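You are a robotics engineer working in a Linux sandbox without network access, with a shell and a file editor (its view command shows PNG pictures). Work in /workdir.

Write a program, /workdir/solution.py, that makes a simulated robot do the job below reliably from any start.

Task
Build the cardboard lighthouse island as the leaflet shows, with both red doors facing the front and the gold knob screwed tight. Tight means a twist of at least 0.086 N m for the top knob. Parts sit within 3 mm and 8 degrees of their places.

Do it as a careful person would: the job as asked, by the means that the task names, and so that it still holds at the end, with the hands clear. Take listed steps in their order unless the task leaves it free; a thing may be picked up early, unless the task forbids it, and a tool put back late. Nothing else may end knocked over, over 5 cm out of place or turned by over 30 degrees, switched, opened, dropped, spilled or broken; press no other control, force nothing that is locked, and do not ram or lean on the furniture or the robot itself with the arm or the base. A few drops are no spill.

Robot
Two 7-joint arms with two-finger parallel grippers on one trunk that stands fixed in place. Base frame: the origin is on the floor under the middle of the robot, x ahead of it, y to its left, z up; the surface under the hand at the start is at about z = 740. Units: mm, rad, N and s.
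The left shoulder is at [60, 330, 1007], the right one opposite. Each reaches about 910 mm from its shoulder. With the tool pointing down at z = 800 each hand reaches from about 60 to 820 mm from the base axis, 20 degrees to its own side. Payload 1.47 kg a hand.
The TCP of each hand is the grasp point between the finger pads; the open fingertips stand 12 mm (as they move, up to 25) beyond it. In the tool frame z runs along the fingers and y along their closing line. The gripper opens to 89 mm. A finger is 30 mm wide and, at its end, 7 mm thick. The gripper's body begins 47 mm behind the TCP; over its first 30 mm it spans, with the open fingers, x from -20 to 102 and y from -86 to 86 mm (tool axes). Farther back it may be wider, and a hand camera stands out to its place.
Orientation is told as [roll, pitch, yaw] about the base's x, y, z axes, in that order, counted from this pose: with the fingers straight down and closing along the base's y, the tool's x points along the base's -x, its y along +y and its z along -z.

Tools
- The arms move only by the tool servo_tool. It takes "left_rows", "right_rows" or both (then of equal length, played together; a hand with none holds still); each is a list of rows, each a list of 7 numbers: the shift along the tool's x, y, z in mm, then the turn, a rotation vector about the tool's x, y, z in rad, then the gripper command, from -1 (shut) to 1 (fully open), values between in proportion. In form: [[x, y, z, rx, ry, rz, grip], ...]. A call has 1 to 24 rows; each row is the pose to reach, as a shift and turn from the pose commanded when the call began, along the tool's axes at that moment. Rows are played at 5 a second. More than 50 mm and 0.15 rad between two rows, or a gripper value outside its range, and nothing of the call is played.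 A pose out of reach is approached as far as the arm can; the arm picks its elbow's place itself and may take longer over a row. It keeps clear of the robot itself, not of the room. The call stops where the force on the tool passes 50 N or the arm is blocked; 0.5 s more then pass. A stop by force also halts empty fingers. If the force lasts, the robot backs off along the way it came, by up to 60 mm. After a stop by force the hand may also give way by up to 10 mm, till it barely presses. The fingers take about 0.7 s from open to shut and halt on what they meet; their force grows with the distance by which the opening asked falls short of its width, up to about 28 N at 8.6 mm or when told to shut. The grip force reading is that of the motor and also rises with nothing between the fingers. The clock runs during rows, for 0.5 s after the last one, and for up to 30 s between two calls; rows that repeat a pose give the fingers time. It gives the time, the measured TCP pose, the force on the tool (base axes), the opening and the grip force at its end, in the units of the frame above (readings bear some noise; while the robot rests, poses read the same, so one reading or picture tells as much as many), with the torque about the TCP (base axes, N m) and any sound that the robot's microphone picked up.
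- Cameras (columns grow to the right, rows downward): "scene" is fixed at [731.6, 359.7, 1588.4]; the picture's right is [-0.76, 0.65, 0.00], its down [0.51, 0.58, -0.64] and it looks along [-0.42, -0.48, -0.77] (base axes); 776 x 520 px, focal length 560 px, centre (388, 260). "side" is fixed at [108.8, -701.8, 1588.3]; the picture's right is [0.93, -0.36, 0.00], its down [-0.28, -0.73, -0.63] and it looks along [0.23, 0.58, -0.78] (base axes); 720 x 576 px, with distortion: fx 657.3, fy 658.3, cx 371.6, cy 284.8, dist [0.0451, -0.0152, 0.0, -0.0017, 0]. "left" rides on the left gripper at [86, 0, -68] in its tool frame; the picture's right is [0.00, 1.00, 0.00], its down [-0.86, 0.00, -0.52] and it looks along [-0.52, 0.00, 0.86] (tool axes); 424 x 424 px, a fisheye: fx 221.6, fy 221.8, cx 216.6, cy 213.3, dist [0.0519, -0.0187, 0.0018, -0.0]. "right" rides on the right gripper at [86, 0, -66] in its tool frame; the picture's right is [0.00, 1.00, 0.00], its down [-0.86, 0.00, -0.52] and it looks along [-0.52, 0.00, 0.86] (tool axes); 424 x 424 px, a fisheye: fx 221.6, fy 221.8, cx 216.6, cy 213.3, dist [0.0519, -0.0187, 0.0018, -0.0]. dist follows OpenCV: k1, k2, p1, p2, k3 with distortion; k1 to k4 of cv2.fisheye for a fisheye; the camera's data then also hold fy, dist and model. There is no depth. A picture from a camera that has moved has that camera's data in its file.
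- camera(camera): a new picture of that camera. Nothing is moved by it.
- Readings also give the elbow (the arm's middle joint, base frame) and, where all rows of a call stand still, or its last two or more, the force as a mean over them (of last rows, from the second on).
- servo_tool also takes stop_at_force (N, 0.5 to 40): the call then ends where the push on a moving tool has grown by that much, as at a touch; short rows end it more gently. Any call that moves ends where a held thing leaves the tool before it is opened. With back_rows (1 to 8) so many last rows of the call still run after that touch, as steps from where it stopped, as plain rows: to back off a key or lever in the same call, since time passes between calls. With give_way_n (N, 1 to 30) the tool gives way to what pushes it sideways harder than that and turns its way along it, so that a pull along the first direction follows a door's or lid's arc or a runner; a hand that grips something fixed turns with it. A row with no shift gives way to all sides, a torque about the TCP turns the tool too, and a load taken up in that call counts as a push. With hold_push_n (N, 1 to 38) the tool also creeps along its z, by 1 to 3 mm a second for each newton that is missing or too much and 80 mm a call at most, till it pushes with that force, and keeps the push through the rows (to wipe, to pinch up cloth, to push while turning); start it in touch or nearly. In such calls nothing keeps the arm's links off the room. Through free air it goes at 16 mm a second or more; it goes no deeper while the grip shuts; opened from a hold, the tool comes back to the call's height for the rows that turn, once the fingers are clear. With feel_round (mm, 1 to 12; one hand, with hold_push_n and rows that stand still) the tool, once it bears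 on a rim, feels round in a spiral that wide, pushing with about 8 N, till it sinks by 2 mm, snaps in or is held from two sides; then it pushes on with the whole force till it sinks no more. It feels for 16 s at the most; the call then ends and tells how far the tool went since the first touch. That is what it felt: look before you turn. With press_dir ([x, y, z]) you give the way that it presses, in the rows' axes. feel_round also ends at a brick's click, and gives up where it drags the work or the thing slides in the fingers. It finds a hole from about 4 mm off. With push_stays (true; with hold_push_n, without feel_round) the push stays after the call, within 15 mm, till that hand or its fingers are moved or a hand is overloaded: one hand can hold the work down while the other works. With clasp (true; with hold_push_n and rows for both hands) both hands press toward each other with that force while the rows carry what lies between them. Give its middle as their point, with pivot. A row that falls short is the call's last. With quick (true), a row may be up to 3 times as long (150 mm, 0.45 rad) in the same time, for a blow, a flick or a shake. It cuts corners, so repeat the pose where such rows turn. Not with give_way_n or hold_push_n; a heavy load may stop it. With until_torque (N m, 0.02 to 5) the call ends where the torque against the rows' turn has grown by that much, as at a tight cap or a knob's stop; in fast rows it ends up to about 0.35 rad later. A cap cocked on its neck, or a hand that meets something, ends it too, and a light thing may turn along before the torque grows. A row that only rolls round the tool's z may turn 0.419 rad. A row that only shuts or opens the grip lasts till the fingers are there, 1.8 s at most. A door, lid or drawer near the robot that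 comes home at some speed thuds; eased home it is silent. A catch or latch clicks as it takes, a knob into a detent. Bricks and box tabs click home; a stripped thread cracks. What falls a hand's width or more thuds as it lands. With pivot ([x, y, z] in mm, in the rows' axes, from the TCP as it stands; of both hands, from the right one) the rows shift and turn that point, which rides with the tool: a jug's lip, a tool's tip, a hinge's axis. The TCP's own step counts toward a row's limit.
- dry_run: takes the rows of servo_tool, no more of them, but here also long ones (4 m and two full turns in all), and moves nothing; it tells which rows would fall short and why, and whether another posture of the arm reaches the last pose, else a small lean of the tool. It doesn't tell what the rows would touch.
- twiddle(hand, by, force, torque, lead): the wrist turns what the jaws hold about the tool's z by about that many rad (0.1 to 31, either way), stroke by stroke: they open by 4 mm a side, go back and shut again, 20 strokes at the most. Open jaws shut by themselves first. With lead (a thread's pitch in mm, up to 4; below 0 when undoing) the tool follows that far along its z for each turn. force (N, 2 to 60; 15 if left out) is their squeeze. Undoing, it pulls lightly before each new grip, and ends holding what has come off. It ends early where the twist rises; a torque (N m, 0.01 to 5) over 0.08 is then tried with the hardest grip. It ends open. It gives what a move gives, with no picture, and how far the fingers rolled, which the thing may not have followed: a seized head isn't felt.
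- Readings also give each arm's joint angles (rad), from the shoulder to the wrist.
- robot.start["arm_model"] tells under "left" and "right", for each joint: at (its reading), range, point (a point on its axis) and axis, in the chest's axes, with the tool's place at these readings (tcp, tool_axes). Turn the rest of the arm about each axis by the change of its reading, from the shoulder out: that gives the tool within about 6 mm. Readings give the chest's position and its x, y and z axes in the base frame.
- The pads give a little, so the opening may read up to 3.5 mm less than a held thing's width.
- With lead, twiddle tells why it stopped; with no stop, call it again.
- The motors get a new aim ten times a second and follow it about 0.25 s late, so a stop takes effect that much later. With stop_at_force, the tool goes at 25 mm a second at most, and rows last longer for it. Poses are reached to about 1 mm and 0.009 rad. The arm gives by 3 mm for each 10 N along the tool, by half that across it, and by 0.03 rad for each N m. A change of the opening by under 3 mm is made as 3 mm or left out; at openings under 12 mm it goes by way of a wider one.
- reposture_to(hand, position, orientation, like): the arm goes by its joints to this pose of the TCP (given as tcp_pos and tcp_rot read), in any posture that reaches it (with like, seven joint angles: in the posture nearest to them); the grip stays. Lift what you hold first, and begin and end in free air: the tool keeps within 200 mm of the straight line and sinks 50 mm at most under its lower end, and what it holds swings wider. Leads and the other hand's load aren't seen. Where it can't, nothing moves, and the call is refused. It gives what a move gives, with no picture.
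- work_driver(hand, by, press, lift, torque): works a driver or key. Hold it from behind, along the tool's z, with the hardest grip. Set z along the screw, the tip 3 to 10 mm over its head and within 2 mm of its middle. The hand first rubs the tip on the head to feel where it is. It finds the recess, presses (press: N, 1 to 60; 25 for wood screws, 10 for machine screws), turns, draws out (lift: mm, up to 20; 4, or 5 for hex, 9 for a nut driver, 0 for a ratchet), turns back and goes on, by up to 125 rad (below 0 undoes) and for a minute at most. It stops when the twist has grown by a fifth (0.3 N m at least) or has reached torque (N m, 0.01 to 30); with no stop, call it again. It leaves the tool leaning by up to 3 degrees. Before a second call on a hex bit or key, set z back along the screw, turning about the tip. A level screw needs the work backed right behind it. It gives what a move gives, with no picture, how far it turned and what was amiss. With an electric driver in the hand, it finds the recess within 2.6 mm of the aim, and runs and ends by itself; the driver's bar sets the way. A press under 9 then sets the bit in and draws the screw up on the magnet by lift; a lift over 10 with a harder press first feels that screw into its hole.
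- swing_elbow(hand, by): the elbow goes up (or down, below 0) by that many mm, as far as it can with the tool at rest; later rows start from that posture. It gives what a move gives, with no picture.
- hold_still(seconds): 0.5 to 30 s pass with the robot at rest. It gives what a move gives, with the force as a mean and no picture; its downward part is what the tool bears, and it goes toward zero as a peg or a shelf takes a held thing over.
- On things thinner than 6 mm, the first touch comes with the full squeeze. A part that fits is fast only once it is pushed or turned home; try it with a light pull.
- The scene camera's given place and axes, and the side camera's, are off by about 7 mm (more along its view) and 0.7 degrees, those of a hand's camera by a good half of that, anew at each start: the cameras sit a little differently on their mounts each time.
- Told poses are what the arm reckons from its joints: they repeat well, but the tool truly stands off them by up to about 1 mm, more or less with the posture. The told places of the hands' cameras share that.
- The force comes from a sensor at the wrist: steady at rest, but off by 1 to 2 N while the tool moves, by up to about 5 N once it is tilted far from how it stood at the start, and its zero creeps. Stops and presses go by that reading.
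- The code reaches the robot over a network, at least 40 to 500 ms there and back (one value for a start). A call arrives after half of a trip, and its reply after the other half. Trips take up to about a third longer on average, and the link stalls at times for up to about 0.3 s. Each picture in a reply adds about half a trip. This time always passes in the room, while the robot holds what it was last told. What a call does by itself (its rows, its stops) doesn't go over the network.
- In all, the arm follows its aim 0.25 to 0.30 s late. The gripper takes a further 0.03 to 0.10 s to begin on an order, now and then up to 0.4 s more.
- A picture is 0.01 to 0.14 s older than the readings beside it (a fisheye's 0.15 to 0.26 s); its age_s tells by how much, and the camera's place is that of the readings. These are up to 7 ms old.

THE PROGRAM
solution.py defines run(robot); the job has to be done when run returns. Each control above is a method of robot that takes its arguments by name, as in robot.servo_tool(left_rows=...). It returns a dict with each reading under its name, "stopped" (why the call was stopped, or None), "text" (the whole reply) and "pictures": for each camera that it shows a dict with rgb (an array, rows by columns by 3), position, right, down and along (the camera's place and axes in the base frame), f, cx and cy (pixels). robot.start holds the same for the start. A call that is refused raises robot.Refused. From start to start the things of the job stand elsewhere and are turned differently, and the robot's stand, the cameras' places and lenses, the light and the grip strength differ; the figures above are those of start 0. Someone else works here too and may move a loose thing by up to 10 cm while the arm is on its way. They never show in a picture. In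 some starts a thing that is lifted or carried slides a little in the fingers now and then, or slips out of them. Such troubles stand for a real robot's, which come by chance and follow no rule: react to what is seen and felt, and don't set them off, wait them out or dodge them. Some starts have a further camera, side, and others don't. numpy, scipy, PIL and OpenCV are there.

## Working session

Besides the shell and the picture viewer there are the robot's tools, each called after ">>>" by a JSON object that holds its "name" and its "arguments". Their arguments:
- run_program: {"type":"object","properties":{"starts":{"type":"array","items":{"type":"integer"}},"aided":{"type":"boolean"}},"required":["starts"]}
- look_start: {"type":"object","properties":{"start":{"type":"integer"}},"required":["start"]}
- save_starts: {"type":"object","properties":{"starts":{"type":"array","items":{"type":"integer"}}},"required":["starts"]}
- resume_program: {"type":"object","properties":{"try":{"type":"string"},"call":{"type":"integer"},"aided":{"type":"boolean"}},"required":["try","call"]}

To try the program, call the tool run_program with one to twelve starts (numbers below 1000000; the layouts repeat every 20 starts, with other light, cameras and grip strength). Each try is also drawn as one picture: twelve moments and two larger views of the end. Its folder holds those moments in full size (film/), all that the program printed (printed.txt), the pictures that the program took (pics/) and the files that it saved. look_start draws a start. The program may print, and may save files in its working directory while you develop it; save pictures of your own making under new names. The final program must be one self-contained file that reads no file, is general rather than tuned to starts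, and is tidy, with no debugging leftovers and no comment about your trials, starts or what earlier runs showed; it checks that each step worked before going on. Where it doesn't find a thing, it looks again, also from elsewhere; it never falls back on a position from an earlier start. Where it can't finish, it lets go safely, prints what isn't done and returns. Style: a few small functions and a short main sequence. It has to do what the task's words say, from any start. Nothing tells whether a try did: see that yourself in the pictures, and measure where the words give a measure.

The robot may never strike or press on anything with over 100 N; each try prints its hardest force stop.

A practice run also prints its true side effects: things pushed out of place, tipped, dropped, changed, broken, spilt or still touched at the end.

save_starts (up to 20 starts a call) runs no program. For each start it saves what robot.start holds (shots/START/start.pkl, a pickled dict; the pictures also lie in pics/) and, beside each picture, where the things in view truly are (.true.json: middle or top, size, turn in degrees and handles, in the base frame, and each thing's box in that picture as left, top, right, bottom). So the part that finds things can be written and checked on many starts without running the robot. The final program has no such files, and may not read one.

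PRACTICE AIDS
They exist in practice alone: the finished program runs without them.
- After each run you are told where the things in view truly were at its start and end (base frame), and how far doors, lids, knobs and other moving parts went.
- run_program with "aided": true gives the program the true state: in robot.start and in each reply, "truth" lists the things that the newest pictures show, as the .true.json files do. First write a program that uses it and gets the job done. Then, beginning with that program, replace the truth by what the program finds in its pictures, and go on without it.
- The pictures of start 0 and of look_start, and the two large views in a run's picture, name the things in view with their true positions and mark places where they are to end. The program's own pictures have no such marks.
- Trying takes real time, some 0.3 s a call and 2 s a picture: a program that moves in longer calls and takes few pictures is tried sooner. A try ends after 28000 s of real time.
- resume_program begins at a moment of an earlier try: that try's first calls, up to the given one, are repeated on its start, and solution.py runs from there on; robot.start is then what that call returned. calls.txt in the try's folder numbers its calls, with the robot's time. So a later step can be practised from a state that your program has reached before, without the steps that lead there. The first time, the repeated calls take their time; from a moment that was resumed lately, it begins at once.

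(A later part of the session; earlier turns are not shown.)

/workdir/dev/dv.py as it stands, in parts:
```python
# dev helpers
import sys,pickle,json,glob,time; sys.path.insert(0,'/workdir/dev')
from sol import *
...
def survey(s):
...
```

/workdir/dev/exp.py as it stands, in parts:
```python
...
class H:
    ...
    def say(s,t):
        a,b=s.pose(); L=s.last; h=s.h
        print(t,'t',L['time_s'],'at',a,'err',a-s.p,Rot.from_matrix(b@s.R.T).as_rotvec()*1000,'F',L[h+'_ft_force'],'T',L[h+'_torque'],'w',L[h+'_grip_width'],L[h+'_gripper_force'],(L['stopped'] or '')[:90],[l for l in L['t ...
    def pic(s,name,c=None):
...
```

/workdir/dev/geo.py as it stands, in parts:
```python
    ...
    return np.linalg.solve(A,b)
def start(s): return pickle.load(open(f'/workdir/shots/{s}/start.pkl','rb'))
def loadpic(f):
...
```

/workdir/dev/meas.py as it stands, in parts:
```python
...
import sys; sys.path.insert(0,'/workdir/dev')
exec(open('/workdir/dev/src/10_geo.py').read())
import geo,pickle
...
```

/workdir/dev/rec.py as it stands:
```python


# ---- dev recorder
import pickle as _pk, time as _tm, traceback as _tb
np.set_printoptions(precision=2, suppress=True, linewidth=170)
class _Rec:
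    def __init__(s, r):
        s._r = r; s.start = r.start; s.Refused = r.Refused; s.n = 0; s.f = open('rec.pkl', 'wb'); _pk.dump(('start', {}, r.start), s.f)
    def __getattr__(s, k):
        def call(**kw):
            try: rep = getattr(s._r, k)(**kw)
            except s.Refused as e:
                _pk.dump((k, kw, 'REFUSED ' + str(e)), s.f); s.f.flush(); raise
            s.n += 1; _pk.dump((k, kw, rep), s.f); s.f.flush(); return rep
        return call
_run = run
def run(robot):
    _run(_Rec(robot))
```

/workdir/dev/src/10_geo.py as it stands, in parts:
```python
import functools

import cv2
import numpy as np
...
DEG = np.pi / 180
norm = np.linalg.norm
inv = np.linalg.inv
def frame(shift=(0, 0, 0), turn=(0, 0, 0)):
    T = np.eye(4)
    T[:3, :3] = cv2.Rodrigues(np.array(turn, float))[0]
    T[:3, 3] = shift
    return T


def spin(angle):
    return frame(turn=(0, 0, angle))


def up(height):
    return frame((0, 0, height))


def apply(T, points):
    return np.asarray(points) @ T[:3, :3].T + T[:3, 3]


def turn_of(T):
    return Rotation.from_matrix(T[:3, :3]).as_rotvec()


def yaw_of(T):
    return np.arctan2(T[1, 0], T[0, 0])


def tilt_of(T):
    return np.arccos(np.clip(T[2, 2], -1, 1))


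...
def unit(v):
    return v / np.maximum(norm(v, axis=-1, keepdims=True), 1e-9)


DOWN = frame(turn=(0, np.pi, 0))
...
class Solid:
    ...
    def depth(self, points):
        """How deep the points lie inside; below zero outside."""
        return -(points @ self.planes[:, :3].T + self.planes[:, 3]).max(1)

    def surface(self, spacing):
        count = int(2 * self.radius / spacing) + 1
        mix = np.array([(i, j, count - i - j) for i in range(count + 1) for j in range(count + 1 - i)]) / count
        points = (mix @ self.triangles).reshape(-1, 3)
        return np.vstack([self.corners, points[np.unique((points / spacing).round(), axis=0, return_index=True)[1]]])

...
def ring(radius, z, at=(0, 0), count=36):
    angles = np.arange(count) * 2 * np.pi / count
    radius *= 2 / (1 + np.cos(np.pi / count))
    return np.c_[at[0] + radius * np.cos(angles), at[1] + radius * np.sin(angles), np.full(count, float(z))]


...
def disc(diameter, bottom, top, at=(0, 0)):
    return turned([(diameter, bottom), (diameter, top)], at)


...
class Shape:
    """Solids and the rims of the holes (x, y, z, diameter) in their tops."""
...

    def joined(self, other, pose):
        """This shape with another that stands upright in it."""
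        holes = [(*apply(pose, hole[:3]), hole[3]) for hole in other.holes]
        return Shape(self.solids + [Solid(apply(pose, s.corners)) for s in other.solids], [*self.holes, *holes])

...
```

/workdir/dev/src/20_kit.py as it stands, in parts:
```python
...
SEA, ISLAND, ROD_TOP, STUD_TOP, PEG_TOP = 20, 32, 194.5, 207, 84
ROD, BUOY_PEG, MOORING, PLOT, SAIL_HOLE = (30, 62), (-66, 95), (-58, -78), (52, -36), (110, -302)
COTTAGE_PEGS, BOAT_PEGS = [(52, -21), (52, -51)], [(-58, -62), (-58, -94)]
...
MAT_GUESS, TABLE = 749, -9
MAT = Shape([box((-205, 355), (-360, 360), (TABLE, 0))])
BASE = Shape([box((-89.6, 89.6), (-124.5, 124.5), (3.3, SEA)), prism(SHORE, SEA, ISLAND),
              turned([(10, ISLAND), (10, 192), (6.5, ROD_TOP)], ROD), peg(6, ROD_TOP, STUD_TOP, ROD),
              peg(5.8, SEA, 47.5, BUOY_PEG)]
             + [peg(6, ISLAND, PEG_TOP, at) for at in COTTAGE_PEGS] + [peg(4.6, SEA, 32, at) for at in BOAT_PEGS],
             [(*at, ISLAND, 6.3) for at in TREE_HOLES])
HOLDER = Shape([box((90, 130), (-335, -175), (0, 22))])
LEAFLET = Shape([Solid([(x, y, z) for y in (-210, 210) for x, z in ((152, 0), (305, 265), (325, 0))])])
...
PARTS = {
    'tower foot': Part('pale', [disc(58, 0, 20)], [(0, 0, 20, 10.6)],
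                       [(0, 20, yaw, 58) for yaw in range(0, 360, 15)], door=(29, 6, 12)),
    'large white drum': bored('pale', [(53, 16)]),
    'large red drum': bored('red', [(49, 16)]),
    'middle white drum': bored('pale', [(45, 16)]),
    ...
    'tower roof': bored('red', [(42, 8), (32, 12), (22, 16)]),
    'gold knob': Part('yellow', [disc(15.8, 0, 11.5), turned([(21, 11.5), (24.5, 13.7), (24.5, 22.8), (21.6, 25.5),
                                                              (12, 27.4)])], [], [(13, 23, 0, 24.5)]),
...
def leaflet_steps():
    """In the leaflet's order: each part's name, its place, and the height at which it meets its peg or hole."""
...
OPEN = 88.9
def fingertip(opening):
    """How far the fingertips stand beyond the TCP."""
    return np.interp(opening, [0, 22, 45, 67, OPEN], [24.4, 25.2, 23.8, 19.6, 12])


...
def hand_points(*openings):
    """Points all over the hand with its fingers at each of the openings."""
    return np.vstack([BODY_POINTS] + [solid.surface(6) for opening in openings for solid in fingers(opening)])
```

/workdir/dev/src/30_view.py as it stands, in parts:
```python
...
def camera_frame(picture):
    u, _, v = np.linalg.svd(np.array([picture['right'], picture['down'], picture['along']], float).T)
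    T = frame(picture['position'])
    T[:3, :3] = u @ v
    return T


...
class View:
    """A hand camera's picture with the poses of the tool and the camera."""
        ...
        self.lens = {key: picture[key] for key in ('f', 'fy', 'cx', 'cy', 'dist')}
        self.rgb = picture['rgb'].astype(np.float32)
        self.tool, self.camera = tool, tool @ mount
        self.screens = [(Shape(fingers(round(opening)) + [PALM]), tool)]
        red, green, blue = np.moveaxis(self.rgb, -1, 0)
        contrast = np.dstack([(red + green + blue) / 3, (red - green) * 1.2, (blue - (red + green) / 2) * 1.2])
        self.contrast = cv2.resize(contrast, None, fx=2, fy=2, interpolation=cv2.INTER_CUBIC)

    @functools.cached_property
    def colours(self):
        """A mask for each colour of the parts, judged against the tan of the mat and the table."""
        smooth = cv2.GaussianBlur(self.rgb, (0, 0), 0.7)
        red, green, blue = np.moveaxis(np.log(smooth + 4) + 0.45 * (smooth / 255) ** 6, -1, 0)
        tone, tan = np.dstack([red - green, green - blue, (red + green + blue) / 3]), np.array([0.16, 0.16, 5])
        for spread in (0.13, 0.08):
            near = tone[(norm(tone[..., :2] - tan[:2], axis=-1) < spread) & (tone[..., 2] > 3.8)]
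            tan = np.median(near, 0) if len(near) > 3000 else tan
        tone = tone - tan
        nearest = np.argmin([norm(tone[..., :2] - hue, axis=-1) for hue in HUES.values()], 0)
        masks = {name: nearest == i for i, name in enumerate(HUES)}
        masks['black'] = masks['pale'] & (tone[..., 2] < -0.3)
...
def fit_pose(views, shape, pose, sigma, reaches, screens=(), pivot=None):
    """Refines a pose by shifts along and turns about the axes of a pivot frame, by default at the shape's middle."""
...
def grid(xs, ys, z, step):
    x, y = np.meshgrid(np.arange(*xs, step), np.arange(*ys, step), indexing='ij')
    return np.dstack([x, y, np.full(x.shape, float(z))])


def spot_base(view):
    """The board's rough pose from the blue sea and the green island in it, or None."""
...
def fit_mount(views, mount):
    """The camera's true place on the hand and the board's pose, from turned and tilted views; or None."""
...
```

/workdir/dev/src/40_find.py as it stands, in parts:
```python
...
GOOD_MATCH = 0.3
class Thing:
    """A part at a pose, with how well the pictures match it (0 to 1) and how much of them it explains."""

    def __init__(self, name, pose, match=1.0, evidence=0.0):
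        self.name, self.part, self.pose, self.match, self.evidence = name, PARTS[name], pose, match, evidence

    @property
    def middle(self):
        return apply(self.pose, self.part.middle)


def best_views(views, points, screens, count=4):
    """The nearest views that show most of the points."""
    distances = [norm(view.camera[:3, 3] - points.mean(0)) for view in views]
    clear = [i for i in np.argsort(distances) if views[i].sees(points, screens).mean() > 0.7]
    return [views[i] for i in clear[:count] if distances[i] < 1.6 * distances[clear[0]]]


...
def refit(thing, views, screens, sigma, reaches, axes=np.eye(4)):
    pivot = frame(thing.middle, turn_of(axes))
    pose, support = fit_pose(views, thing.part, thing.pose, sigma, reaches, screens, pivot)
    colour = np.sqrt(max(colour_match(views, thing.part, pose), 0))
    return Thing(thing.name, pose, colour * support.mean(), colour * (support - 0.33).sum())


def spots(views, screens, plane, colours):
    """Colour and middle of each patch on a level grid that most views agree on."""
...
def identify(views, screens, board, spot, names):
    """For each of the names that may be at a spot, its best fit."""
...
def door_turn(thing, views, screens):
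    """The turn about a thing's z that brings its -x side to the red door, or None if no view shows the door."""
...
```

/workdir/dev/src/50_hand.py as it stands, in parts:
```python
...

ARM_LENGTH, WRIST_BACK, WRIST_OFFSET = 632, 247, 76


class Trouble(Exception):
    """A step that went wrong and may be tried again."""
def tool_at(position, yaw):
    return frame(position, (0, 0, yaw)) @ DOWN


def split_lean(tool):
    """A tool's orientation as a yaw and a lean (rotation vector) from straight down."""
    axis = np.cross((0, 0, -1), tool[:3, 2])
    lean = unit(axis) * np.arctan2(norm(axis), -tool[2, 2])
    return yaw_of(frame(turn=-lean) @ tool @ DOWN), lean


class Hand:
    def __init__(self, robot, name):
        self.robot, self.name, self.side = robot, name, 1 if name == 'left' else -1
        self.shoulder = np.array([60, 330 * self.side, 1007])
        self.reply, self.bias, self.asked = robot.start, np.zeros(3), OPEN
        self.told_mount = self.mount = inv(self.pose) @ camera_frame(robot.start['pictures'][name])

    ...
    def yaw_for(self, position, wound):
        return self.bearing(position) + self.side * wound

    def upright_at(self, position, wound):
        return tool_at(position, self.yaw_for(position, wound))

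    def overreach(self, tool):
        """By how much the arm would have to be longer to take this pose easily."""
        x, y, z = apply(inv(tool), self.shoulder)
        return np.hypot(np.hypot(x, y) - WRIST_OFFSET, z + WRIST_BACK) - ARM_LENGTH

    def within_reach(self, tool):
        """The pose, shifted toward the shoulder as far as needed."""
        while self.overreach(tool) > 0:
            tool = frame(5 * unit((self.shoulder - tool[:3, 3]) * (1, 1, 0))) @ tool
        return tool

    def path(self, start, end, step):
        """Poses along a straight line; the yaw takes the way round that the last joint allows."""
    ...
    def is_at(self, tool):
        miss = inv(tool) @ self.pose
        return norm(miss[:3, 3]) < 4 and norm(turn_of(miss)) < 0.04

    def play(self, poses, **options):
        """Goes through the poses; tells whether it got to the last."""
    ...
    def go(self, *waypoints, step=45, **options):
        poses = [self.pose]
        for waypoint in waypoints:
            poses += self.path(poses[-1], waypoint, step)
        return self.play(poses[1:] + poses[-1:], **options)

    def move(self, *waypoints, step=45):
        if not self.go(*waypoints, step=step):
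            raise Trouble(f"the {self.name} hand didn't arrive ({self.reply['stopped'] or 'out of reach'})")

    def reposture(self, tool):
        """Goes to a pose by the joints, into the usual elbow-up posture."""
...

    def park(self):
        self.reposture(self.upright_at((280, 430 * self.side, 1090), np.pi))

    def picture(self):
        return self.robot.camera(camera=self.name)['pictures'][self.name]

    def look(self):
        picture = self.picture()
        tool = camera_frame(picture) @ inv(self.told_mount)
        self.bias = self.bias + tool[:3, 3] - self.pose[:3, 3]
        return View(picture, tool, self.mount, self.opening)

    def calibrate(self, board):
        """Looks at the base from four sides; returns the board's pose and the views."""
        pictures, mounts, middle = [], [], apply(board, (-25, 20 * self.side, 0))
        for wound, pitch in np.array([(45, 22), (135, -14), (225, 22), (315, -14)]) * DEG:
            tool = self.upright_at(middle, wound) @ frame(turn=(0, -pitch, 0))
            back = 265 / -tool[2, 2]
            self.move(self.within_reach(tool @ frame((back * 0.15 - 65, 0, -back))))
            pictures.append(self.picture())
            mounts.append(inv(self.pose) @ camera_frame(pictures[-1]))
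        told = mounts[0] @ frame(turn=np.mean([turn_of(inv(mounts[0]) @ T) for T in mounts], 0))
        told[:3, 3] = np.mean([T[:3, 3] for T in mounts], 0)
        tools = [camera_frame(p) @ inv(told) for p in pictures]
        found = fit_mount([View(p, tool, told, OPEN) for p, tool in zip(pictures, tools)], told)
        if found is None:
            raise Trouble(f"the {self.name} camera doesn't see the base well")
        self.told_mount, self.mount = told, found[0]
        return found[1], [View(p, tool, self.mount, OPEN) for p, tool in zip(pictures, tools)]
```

View /workdir/v/a.png

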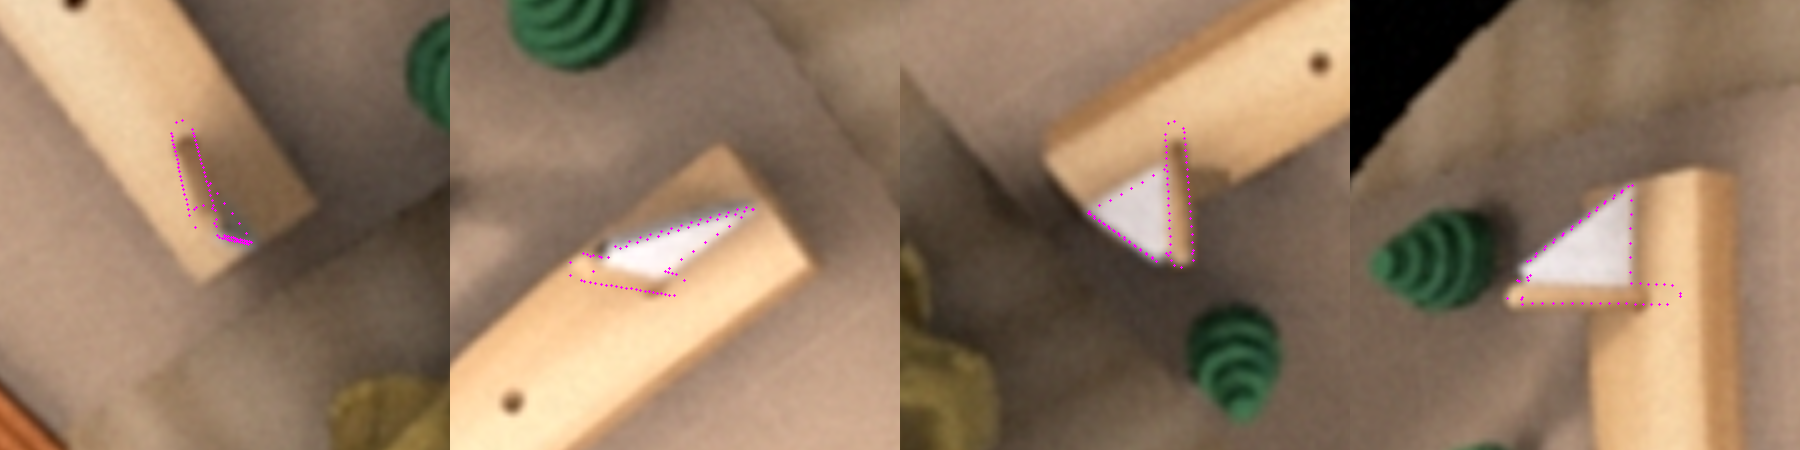

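```bash
cd /workdir/dev; sed -i 's/(110, -302)/(110, -300)/' src/20_kit.py
python3 - <<'E'
s=open('src/10_geo.py').read()
s=s.replace("import functools\n","import functools\nimport itertools\n")
s=s.replace('''    def joined(self''','''    @functools.cached_property
    def points(self):
        return np.vstack([solid.surface(5) for solid in self.solids])

    def joined(self''')
open('src/10_geo.py','w').write(s)
s=open('src/50_hand.py').read()
i=s.index('    def calibrate')
s=s[:i]+'''    def calibrate(self, tools):
        """Looks from each pose, first four times at the base; returns the board's pose and the views."""
        pictures, mounts = [], []
        for tool in tools:
            self.move(tool)
            pictures.append(self.picture())
            mounts.append(inv(self.pose) @ camera_frame(pictures[-1]))
        told = mounts[0] @ frame(turn=np.mean([turn_of(inv(mounts[0]) @ T) for T in mounts], 0))
        told[:3, 3] = np.mean([T[:3, 3] for T in mounts], 0)
        tools = [camera_frame(p) @ inv(told) for p in pictures]
        found = fit_mount([View(p, tool, told, OPEN) for p, tool in zip(pictures, tools)], told)
        if found is None:
            raise Trouble(f"the {self.name} camera doesn't see the base well")
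        self.told_mount, self.mount = told, found[0]
        print(self.name, 'board', found[1][:3, 3], turn_of(found[1]) * 1000, 'mount', self.mount[:3, 3])  #LOG
        return found[1], [View(p, tool, self.mount, OPEN) for p, tool in zip(pictures, tools)]

    def viewpoints(self, board, round_number=0):
        """Four poses that look at the base and four that look over this hand's side of the table."""
        middle, tools = apply(board, (-25, 20 * self.side, 0)), []
        for wound, pitch in np.array([(45, 22), (135, -14), (225, 22), (315, -14)]) * DEG:
            tool = self.upright_at(middle, wound) @ frame(turn=(0, -pitch, 0))
            back = 265 / -tool[2, 2]
            tools.append(tool @ frame((back * 0.15 - 65, 0, -back)))
        for x, y, wound in (-110, 190, 270), (-40, 330, 200), (90, 300, 120), (40, 280, 40):
            place = apply(board, (x, (y + 60 * (round_number % 2)) * self.side, 265))
            tools.append(self.upright_at(place, (30 + (wound - 30 + 75 * round_number) % 300) * DEG))
        return [self.within_reach(tool) for tool in tools]

    def set_fingers(self, opening):
        self.asked = float(np.clip(opening, 0, OPEN))
        self.play([self.pose] * 2)

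    @property
    def holds(self):
        return self.opening > self.asked + 2.5
'''
s=s.replace('''        self.reposture(self.upright_at((280, 430 * self.side, 1090), np.pi))''','''        self.reposture(self.rest)''')
s=s.replace('''        self.told_mount = self.mount''','''        self.rest = self.upright_at((280, 430 * self.side, 1090), np.pi)
        self.told_mount = self.mount''')
s=s.replace('''    def park(self):
        self.reposture(self.rest)

''','')
s=s.replace('''    def within_reach(self''','''    def wrist_points(self, tool):
        """Points on the underside of the wrist and the forearm's end."""
        wrist = apply(tool, (*WRIST_OFFSET * unit(apply(inv(tool), self.shoulder)[:2]), -WRIST_BACK))
        return np.vstack([wrist + along * unit(self.shoulder - wrist) + WRIST for along in (0, 60)])

    def within_reach(self''')
s=s.replace("ARM_LENGTH, WRIST_BACK, WRIST_OFFSET = 632, 247, 76\n","ARM_LENGTH, WRIST_BACK, WRIST_OFFSET = 632, 247, 76\nWRIST = np.vstack([ring(r, -np.sqrt(50 ** 2 - r ** 2), count=18) for r in (10, 30, 45)])\n")
open('src/50_hand.py','w').write(s)
E
cat > src/60_plan.py <<'E'


# ---------------------------------------------------------------- room for the hand, and grasps

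MARGINS, TIGHTNESS = (2, 4, 8, 14), np.array([3, 1.2, 0.3, 0])
GAP = 10


class Room:
    """The heights of all that stands on the table, widened by each of the margins."""

    def __init__(self, board, bodies):
        cells = grid((-100, 1100), (-750, 750), 0, 2)
        heights = np.full(cells.shape[:2], board[2, 3] + TABLE, np.float32)
        for shape, pose in bodies:
            for solid in shape.solids:
                i, j = self.cells(apply(pose, solid.corners))
                window = np.s_[max(i.min() - 2, 0):i.max() + 3, max(j.min() - 2, 0):j.max() + 3]
                heights[window] = np.maximum(heights[window], solid.top(pose, cells[window], 1))
        discs = [cv2.getStructuringElement(cv2.MORPH_ELLIPSE, (margin + 1, margin + 1)) for margin in MARGINS]
        self.heights = np.dstack([cv2.dilate(heights, kernel) for kernel in discs])

    @staticmethod
    def cells(points):
        return np.clip((points[:, :2] + (101, 751)) // 2, 0, (599, 749)).astype(int).T

    def rise(self, hand, tool, points):
        """For each margin, how far the tool has to rise for these points of it to be clear."""
        spare = np.where(points[:, 2] < -45, 8, 2)
        points = np.vstack([apply(tool, points) - spare[:, None] * (0, 0, 1), hand.wrist_points(tool)])
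        return (self.heights[tuple(self.cells(points))] - points[:, 2:]).max(0)


@functools.lru_cache(None)
def grasps(name, by_stem):
    """(cost, the tool's pose in the part's frame, width) of each way to hold a part."""
    part, found = PARTS[name], []
    grips = [(0, 15, yaw, 6) for yaw in (0, 180)[:1 + (part.turns == 1)]] if by_stem else part.grips
    for bottom, top, yaw, width in grips:
        tip, band = fingertip(width), np.outer(np.linspace(bottom, top, 40), (0, 0, 1))
        for pitch, aside, deep in itertools.product(range(-120, 121, 15), (0, -9, 9), np.arange(-2, 8, 1.5)):
            grasp = (frame(band.mean(0), (0, 0, yaw * DEG)) @ DOWN @ frame(turn=(0, pitch * DEG, 0))
                     @ frame((aside, 0, deep - tip)))
            x, _, z = apply(inv(grasp), band).T
            held = np.mean((abs(x) < 14) & (z < tip)) * (top - bottom)
            if held > 3.5:
                found.append((0.2 * max(12 - held, 0) - 0.01 * held + 0.04 * abs(aside), grasp, width))
    return found


def lean_cost(tools):
    lean = np.arccos(np.clip(-tools[..., 2, 2], -1, 1))
    return np.where(lean < 63 * DEG, 0.7 * (lean / (30 * DEG)) ** 2, np.inf)


def best_pose(hand, room, tools, width, may_rise, headroom):
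    """(cost, tool) of the best among the tool's poses. It may stop short by may_rise and needs headroom above."""
    best, points = (np.inf, None), hand_points(round(width), round(width + GAP))
    for cost, tool in zip(lean_cost(tools), tools):
        if cost < best[0] and abs(hand.wound(tool) - np.pi) < 152 * DEG and hand.overreach(up(headroom) @ tool) < 0:
            rise = room.rise(hand, tool, points).clip(0)
            cost += np.where(rise <= may_rise, TIGHTNESS + 0.025 * rise, np.inf).min()
            cost += 0.03 * abs(hand.wound(tool) - np.pi)
            if cost < best[0]:
                best = cost, tool
    return best


class Plan:
    """The best grasp for a hand to take a thing and to set it at a step's place; either may be left out."""

    def __init__(self, hand, room, name, source=None, goal=None, stroke=0, by_stem=False):
        part = PARTS[name]
        count = 1 if part.door else part.turns
        turns = np.array([spin(2 * np.pi * i / count) for i in range(count)])
        ends = [(pose @ turns, *limits) for pose, *limits in
                ((source, 0, 60), (goal, max(stroke - 30, 0), stroke + 35)) if pose is not None]
        options = [(cost, cost + sum(lean_cost(end[0] @ grasp).min() for end in ends), grasp, width)
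                   for cost, grasp, width in grasps(name, by_stem)]
        self.hand, self.cost = hand, 12
        for cost, bound, grasp, width in sorted(options, key=lambda option: option[1]):
            if bound >= self.cost:
                break
            tools = []
            for poses, may_rise, headroom in ends:
                if cost < self.cost:
                    more, tool = best_pose(hand, room, poses @ grasp, width, may_rise, headroom)
                    cost, tools = cost + more, tools + [tool]
            points = apply(grasp, hand_points(round(width + 3)))
            if cost < self.cost and all(solid.depth(points).max() < 0 for solid in part.solids):
                self.cost, self.grasp, self.width, self.take, self.put = cost, grasp, width, tools[0], tools[-1]

    def __bool__(self):
        return self.cost < 12
E
cat > src/70_table.py <<'E'


# ---------------------------------------------------------------- what is on the table

COLUMN = Shape([disc(150, 700, 1100)])


class Table:
    """What is known of the board, the built and the loose parts, and the ways of the hands among them."""

    def __init__(self, robot):
        self.hands = [Hand(robot, 'left'), Hand(robot, 'right')]
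        self.steps, self.model = leaflet_steps(), BASE.joined(HOLDER, frame())
        self.board, self.loose, self.views = None, [], []

    @property
    def screens(self):
        return [(self.model, self.board), (LEAFLET, self.board)]

    def room(self, without=None):
        loose = [(thing.part, thing.pose) for thing in self.loose if thing is not without]
        columns = [(COLUMN, frame(hand.shoulder * (1, 1, 0))) for hand in self.hands]
        return Room(self.board, [(MAT, self.board)] + self.screens + loose + columns)

    def travel(self, hand, goal, load=None):
        """Takes a hand, with a load at its pose in the tool's frame, over all that is in its way to a goal."""
        for other in self.hands:
            if other is not hand and not other.is_at(other.rest):
                self.park(other)
        points = hand_points(round(hand.opening), round(max(hand.asked, hand.opening)))
        if load:
            points = np.vstack([points, apply(load.pose, load.part.points)])
        room, poses = self.room(), [hand.pose] + hand.path(hand.pose, goal, 35)
        floor = self.board[2, 3] + 40
        heights = [pose[2, 3] + max(room.rise(hand, pose, points)[-1] + 10, floor - apply(pose, points)[:, 2].min(), 0)
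                   for pose in poses]
        heights = ndimage.maximum_filter1d(heights, 3)
        heights = np.minimum(np.maximum.accumulate(heights), np.maximum.accumulate(heights[::-1])[::-1])
        hand.move(*[hand.within_reach(up(z - pose[2, 3]) @ pose) for pose, z in zip(poses, heights)], goal)

    def park(self, hand):
        hand.move(hand.within_reach(up(max(self.board[2, 3] + 270 - hand.pose[2, 3], 0)) @ hand.pose), hand.rest)

    def look_from(self, hand, tool):
        self.travel(hand, hand.within_reach(tool))
        self.views = self.views[-30:] + [hand.look()]
        return self.views[-1]

    def peek(self, hand, point, yaw, height=60):
        """Looks down at a point from as near as is clear, with the camera on the side that the yaw gives."""
        wound = np.clip(hand.wound(tool_at(point, yaw)), 30 * DEG, 330 * DEG)
        tool = hand.within_reach(hand.upright_at(point + (0, 0, height), wound))
        rise = self.room().rise(hand, tool, hand_points(round(hand.asked)))[-1]
        return self.look_from(hand, up(max(rise + 15, 0)) @ tool)

    def notice(self, views, xs, ys):
        """Brings the loose parts up to date within an area of the board."""
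        xs, ys, screens = np.clip(xs, -212, 280), np.clip(ys, -500, 500), self.screens
        wanted, seen, elsewhere = [name for name, _, _ in self.steps], [], []
        for thing in self.loose:
            x, y, _ = apply(inv(self.board), thing.middle)
            near = best_views(views, apply(thing.pose, thing.part.corners), screens)
            if near and xs[0] < x < xs[1] and ys[0] < y < ys[1]:
                tilt = 0.02 if thing.part.stem or tilt_of(thing.pose) > 0.1 else 0.003
                again = refit(thing, near, screens, [2, 2, 0.5, tilt, tilt, 0.05], (4, 3, 2, 1.5))
                print(f'      again {thing.name} {thing.match:.2f}>{again.match:.2f}', again.middle - thing.middle)  #LOG
                if again.match > max(0.65 * thing.match, 0.2):
                    seen.append(again)
            else:
                elsewhere.append(thing)
        fits = []
        for height, colours in (12, sorted({part.colour for part in PARTS.values()})), (36, ['green']):
            for colour, spot in spots(views, screens, apply(self.board, grid(xs, ys, height, 3)), colours):
                if not any(thing.part.colour == colour and thing.covers(spot) for thing in seen + elsewhere):
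                    names = {name for name in wanted if PARTS[name].colour == colour} - {'sail'}
                    fits += identify(views, screens, self.board, spot, sorted(names))
        for thing in sorted(fits, key=lambda thing: -thing.evidence):
            free = wanted.count(thing.name) > sum(other.name == thing.name for other in seen)
            if thing.match > GOOD_MATCH and free and not any(other.covers(thing.middle, 3) for other in seen):
                seen.append(thing)
                print(f'      new {thing.name} {thing.match:.2f}', thing.middle, round(tilt_of(thing.pose) / DEG))  #LOG
        self.loose = seen + elsewhere

    def begin(self):
        """Finds the board, fits the cameras' mounts to it and lists the loose parts."""
        left, right = self.hands
        start = [View(hand.robot.start['pictures'][hand.name], hand.pose, hand.mount, OPEN) for hand in self.hands]
        spotted = [pose for pose in map(spot_base, start) if pose is not None]
        for hand in self.hands:
            hand.go(hand.within_reach(up(max(1080 - hand.pose[2, 3], 0)) @ hand.pose))
            hand.reposture(hand.rest)
        for x, y in itertools.product((400, 520), (-150, 50, 250)):
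            if not spotted:
                right.move(right.within_reach(right.upright_at((x, y - 100, 1090), np.pi / 4)))
                spotted = [pose for pose in [spot_base(right.look())] if pose is not None]
        if not spotted:
            raise Trouble('the island is nowhere to be seen')
        self.board, boards = spotted[0], []
        for hand, other in (right, left), (left, right):
            self.park(other)
            self.board, views = retried(lambda n: hand.calibrate(hand.viewpoints(self.board, n)), 3)
            self.views, boards = self.views + views, boards + [self.board]
        self.board = frame(np.mean(boards, 0)[:3, 3], (0, 0, yaw_of(np.mean(boards, 0))))
        self.loose = [Thing('sail', self.board @ frame((*SAIL_HOLE, 6)), 0.3)]
        self.notice(self.views, (-300, 300), (-500, 500))

    def nearer_hand(self, point):
        return min(self.hands, key=lambda hand: norm(hand.shoulder - point))

    def look_around(self, point):
        hand = self.nearer_hand(point)
        views = [self.peek(hand, point, hand.yaw_for(point, wound * DEG), 170) for wound in (70, 180, 290)]
        self.notice(views, *np.add.outer(apply(inv(self.board), point)[:2], (-170, 170)))

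    def find(self, name, round_number):
        """The best match of a loose part; the hands look over the table if there is none."""
        for hand in [*self.hands, None]:
            known = [thing for thing in self.loose if thing.name == name]
            if known:
                return max(known, key=lambda thing: thing.match)
            if hand:
                hand.asked = OPEN
                views = [self.look_from(hand, tool) for tool in hand.viewpoints(self.board, round_number)]
                self.notice(views, (-300, 300), sorted((-130 * hand.side, 500 * hand.side)))
        raise Trouble(f'the {name} is nowhere to be seen')

    def confirm(self, thing, views):
        """The thing as close views show it; if it is gone, the surroundings are searched."""
        self.notice(views, *np.add.outer(apply(inv(self.board), thing.middle)[:2], (-90, 90)))
        for other in self.loose:
            if other.name == thing.name and norm(other.middle - thing.middle) < 8:
                return other
        self.look_around(thing.middle)
        raise Trouble(f'the {thing.name} is no longer where it was')


def retried(action, tries):
    for number in range(tries - 1):
        try:
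            return action(number)
        except Trouble as trouble:
            print(f'Trying again: {trouble}.')
    return action(tries - 1)
E
cat >> src/40_find.py <<'E'
E
python3 - <<'E'
s=open('src/40_find.py').read()
s=s.replace('''        return apply(self.pose, self.part.middle)
''','''        return apply(self.pose, self.part.middle)

    def covers(self, point, margin=8):
        """Whether a point lies within the thing's outline as seen from above."""
        return any(solid.top(self.pose, point, margin) > -np.inf for solid in self.part.coloured)
''')
open('src/40_find.py','w').write(s)
E
cat > src/80_job.py <<'E'


# ---------------------------------------------------------------- taking and setting parts


def choose_plan(table, thing, goal, stroke, hands, by_stem=False):
    room = table.room(without=thing)
    plans = [Plan(hand, room, thing.name, thing.pose, goal, stroke, by_stem) for hand in hands]
    return min(filter(None, plans), default=None,
               key=lambda plan: plan.cost + 0.006 * norm(plan.hand.shoulder - thing.middle))


def face_door(table, thing):
    """The thing with its frame turned to its door, which is looked at from near."""
    hand = table.nearer_hand(thing.middle)
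    turn = door_turn(thing, table.views, table.screens) or 0
    for more in 0, np.pi, np.pi / 2, -np.pi / 2:
        view = table.peek(hand, thing.middle, yaw_of(thing.pose) + turn + more)
        thing = table.confirm(thing, [view])
        door = door_turn(thing, [view], table.screens)
        if door is not None:
            thing.pose = thing.pose @ spin(door)
            return thing
    raise Trouble(f'no door is seen on the {thing.name}')


def grip(table, plan, thing):
    """Closes the fingers on a thing and lifts it a little; returns it with its pose in the tool's frame."""
    hand, closing = plan.hand, plan.take[:3, 1]
    outward = unit((0, 0, 1) - closing[2] * closing)
    hand.asked = plan.width + GAP
    table.travel(hand, frame(outward * (apply(thing.pose, thing.part.corners)[:, 2].max() + 33 - plan.take[2, 3])
                             .clip(15)) @ plan.take)
    if not hand.go(plan.take, step=8, stop_at_force=5):
        raise Trouble(f'the fingers met something beside the {thing.name}')
    hand.set_fingers(plan.width - 12)
    print('      grip', round(hand.opening, 1), hand.reply[hand.name + '_ft_force'], (inv(plan.take) @ hand.pose)[:3, 3])  #LOG
    if not -3.6 < hand.opening - plan.width < 2:
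        raise Trouble(f'the fingers did not close on the {thing.name}')
    load = Thing(thing.name, inv(plan.take @ inv(plan.grasp)) @ plan.take @ inv(plan.grasp) @ inv(plan.grasp))
    load.pose = inv(hand.pose) @ plan.take @ inv(plan.grasp)
    load.pose[1, 3] = inv(plan.grasp)[1, 3]
    table.loose.remove(thing)
    hand.move(frame(outward * 20) @ hand.pose, step=8)
    return load


def take(table, name, goal, stroke, round_number):
    """Finds and grips a part so that it can be set at the goal; returns the plan and the load."""
    thing = table.find(name, round_number)
    if thing.part.door:
        thing = face_door(table, thing)
    plan = choose_plan(table, thing, goal, stroke, table.hands)
    hand = plan.hand if plan else table.nearer_hand(thing.middle)
    yaw = split_lean(plan.take)[0] if plan else 0
    yaws = [yaw + np.pi / 2, yaw] if thing.part.stem else [yaw]
    hand.asked = min(plan.width + GAP, OPEN) if plan else OPEN
    thing = table.confirm(thing, [table.peek(hand, thing.middle, yaw) for yaw in yaws])
    plan = choose_plan(table, thing, goal, stroke, [hand])
    if not plan:
        raise Trouble(f'no grasp reaches the {name}')
    print(f'   plan {hand.name} cost {plan.cost:.1f} match {thing.match:.2f} lean', [round(norm(split_lean(t)[1]) / DEG) for t in (plan.take, plan.put)], 'wound', [round(hand.wound(t) / DEG) for t in (plan.take, plan.put)], inv(plan.grasp)[:3, 3], thing.middle)  #LOG
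    return plan, grip(table, plan, thing)


def see_load(view, load, screens):
    """The load with its pose in the tool's frame as the view shows it, slid or not."""
    expected = Thing(load.name, view.tool @ load.pose)
    still = refit(expected, [view], screens, [1, 1, 0.5, 0.005, 0.01, 0.01], (4, 3, 2, 1.5, 1.5), view.tool)
    slid = refit(expected, [view], screens, [4, 1, 4, 0.005, 0.12, 0.03], (14, 10, 6, 4, 3, 2, 1.5), view.tool)
    seen = slid if slid.evidence > still.evidence + 0.15 * abs(still.evidence) + 3 else still
    print(f'      held {still.match:.2f}/{slid.match:.2f} {still.evidence:.0f}/{slid.evidence:.0f}', (inv(view.tool) @ seen.pose)[:3, 3] - load.pose[:3, 3], turn_of(inv(view.tool) @ seen.pose @ inv(load.pose)) / DEG)  #LOG
    return Thing(load.name, inv(view.tool) @ seen.pose, seen.match)


def see_board(table, view, near, screens):
    """The board's pose as this view shows it, exact near a given pose."""
    board, support = fit_pose([view], table.model, table.board, [1.5, 1.5, 1, 0.003, 0.003, 0.004], (4, 3, 2, 1.5, 1.5),
                              screens, frame(near[:3, 3]))
    print(f'      board {support.mean():.2f} n {len(support)}', (board @ inv(table.board) @ near)[:3, 3] - near[:3, 3], turn_of(board @ inv(table.board)) * 1000)  #LOG
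    return board


def line_up(table, plan, load, stroke):
    """Carries the load over its place and looks at both; returns the tool's pose with the load seated."""
    hand, seat = plan.hand, plan.put @ inv(plan.grasp)
    table.travel(hand, up(stroke + 20) @ seat @ inv(load.pose), load)
    view = hand.look()
    load.pose = see_load(view, load, []).pose
    if not hand.holds:
        raise Trouble(f'the {load.name} slipped out')
    board = see_board(table, view, up(stroke) @ seat, [(load.part, view.tool @ load.pose)])
    return frame(apply(board @ inv(table.board), apply(seat, (0, 0, stroke))) - apply(seat, (0, 0, stroke))) @ seat @ inv(load.pose)


def push_on(table, plan, seated, stroke):
    """Lowers the load onto its peg or into its hole as far as the hand has room, feeling for the way if need be."""
    hand = plan.hand
    rise = table.room().rise(hand, seated, hand_points(round(plan.width), round(plan.width + GAP)))[1]
    lowest = max(rise, -1)
    hand.move(up(stroke + 4) @ seated, step=8)
    hand.move(up(stroke + 3) @ seated)
    for _ in range(3):
        hand.go(up(seated[2, 3] + lowest - hand.pose[2, 3]) @ hand.pose, step=8, stop_at_force=10)
        left = hand.pose[2, 3] - seated[2, 3]
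        print(f'      push left {left:.1f} lowest {lowest:.1f} of {stroke}', (hand.pose - seated)[:2, 3], hand.reply['stopped'], hand.reply[hand.name + '_ft_force'])  #LOG
        if not hand.holds:
            raise Trouble('the part slipped out')
        if left < max(lowest, 1) + 1.5:
            return
        hand.play([hand.pose] * 3, hold_push_n=8, feel_round=4, press_dir=(-hand.pose[2, :3]).tolist())
        print('      feel', hand.reply['text'][:160].replace('\n', ' '))  #LOG
    raise Trouble("the part doesn't go on")


def let_go(hand, width):
    hand.set_fingers(width + GAP)
    hand.move(hand.within_reach(up(50) @ hand.pose), step=20)


def check_seated(table, hand, name, seat):
    view = hand.look()
    board = see_board(table, view, seat, [(PARTS[name], seat)])
    seat = board @ inv(table.board) @ seat
    seen = refit(Thing(name, seat), [view], [(table.model, board)], [1, 1, 3, 0.02, 0.02, 0.03], (6, 4, 3, 2, 1.5))
    print(f'      seated {seen.match:.2f}', (seen.pose - seat)[:3, 3], turn_of(inv(seat) @ seen.pose) / DEG, PARTS[name].door and door_turn(seen, [view], []))  #LOG


def do_step(table, round_number):
    name, place, entry = table.steps[0]
    goal, stroke = table.board @ frame(place), entry - place[2]
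    print('==', name, table.hands[0].robot.n, round(max(h.reply['time_s'] for h in table.hands)))  #LOG
    plan, load = take(table, name, goal, stroke, round_number)
    seated = line_up(table, plan, load, stroke)
    if name == 'gold knob': save_state(table, 'knob', plan, load, seated)  #LOG
    push_on(table, plan, seated, stroke)
    let_go(plan.hand, plan.width)
    check_seated(table, plan.hand, name, goal)
    table.model = table.model.joined(PARTS[name], frame(place))
    table.steps.pop(0)


def run(robot):
    table = Table(robot)
    table.begin()
    while table.steps:
        save_state(table, len(table.steps))  #LOG
        if table.steps[0][0] == 'gold knob': table.steps.append(table.steps.pop(0)) if len(table.steps) > 1 else None  #LOG
        do_step(table, 0)
E
cat >> rec.py <<'E'
def save_state(table, tag, *more):
    robot = table.hands[0].robot
    for h in table.hands: h.robot = None
    views = table.views; table.views = []
    _pk.dump((robot.n, table, more), open(f'state_{tag}.pkl', 'wb'))
    for h in table.hands: h.robot = robot
    table.views = views
E
python3 - <<'E'
s=open('/workdir/dev/src/80_job.py').read()
s=s.replace('''    load = Thing(thing.name, inv(plan.take @ inv(plan.grasp)) @ plan.take @ inv(plan.grasp) @ inv(plan.grasp))
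    load.pose = inv(hand.pose) @ plan.take @ inv(plan.grasp)
''','''    load = Thing(thing.name, inv(hand.pose) @ plan.take @ inv(plan.grasp))
''')
open('/workdir/dev/src/80_job.py','w').write(s)
E
python3 build.py; cat > t_plan.py <<'E'
import sys; sys.path.insert(0,'/workdir/dev')
from dv import *
import io,contextlib
class R: pass
for s in map(int,sys.argv[1:]):
    r=R(); r.start=pickle.load(open(f'/workdir/shots/{s}/start.pkl','rb'))
    board,views=survey(s); t=Table(r); t.board=frame(board[:3,3]); t0=time.time()
    t.loose=[Thing('sail', t.board @ frame((*SAIL_HOLE, 6)), 0.3)]
    with contextlib.redirect_stdout(io.StringIO()): t.notice(views,(-300,300),(-500,500))
    print('==',s,len(t.loose),round(time.time()-t0))
    for name,place,entry in t.steps:
        t0=time.time(); th=t.find(name,0); goal=t.board@frame(place); stroke=entry-place[2]
        p=choose_plan(t,th,goal,stroke,t.hands)
        if not p: print(name,'NO PLAN',round(tilt_of(th.pose)/DEG),round(time.time()-t0,1))
        else:
            rise=t.room(th).rise(p.hand,p.put,hand_points(round(p.width),round(p.width+GAP)))
            print(f'{name:18}{p.hand.name:6}{p.cost:4.1f}',[round(norm(split_lean(x)[1])/DEG) for x in (p.take,p.put)],[round(p.hand.wound(x)/DEG) for x in (p.take,p.put)],inv(p.grasp)[:3,3].round(),'rise',rise[1].round(),round(time.time()-t0,1))
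        t.loose.remove(th); t.model=t.model.joined(PARTS[name],frame(place))
E
python3 t_plan.py 0 >/tmp/o1 & python3 t_plan.py 1 > /tmp/o2; wait; cat /tmp/o1 /tmp/o2
```

```text
1200 lines
== 0 19 9
== 1 20 12Traceback (most recent call last):
  File "/workdir/dev/t_plan.py", line 13, in <module>
    p=choose_plan(t,th,goal,stroke,t.hands)
  File "/workdir/dev/sol.py", line 1036, in choose_plan
    return min(filter(None, plans), default=None,
               key=lambda plan: plan.cost + 0.006 * norm(plan.hand.shoulder - thing.middle))
TypeError: __bool__ should return bool, returned numpy.bool
Traceback (most recent call last):
  File "/workdir/dev/t_plan.py", line 13, in <module>
    p=choose_plan(t,th,goal,stroke,t.hands)
  File "/workdir/dev/sol.py", line 1036, in choose_plan
    return min(filter(None, plans), default=None,
TypeError: __bool__ should return bool, returned numpy.bool
```

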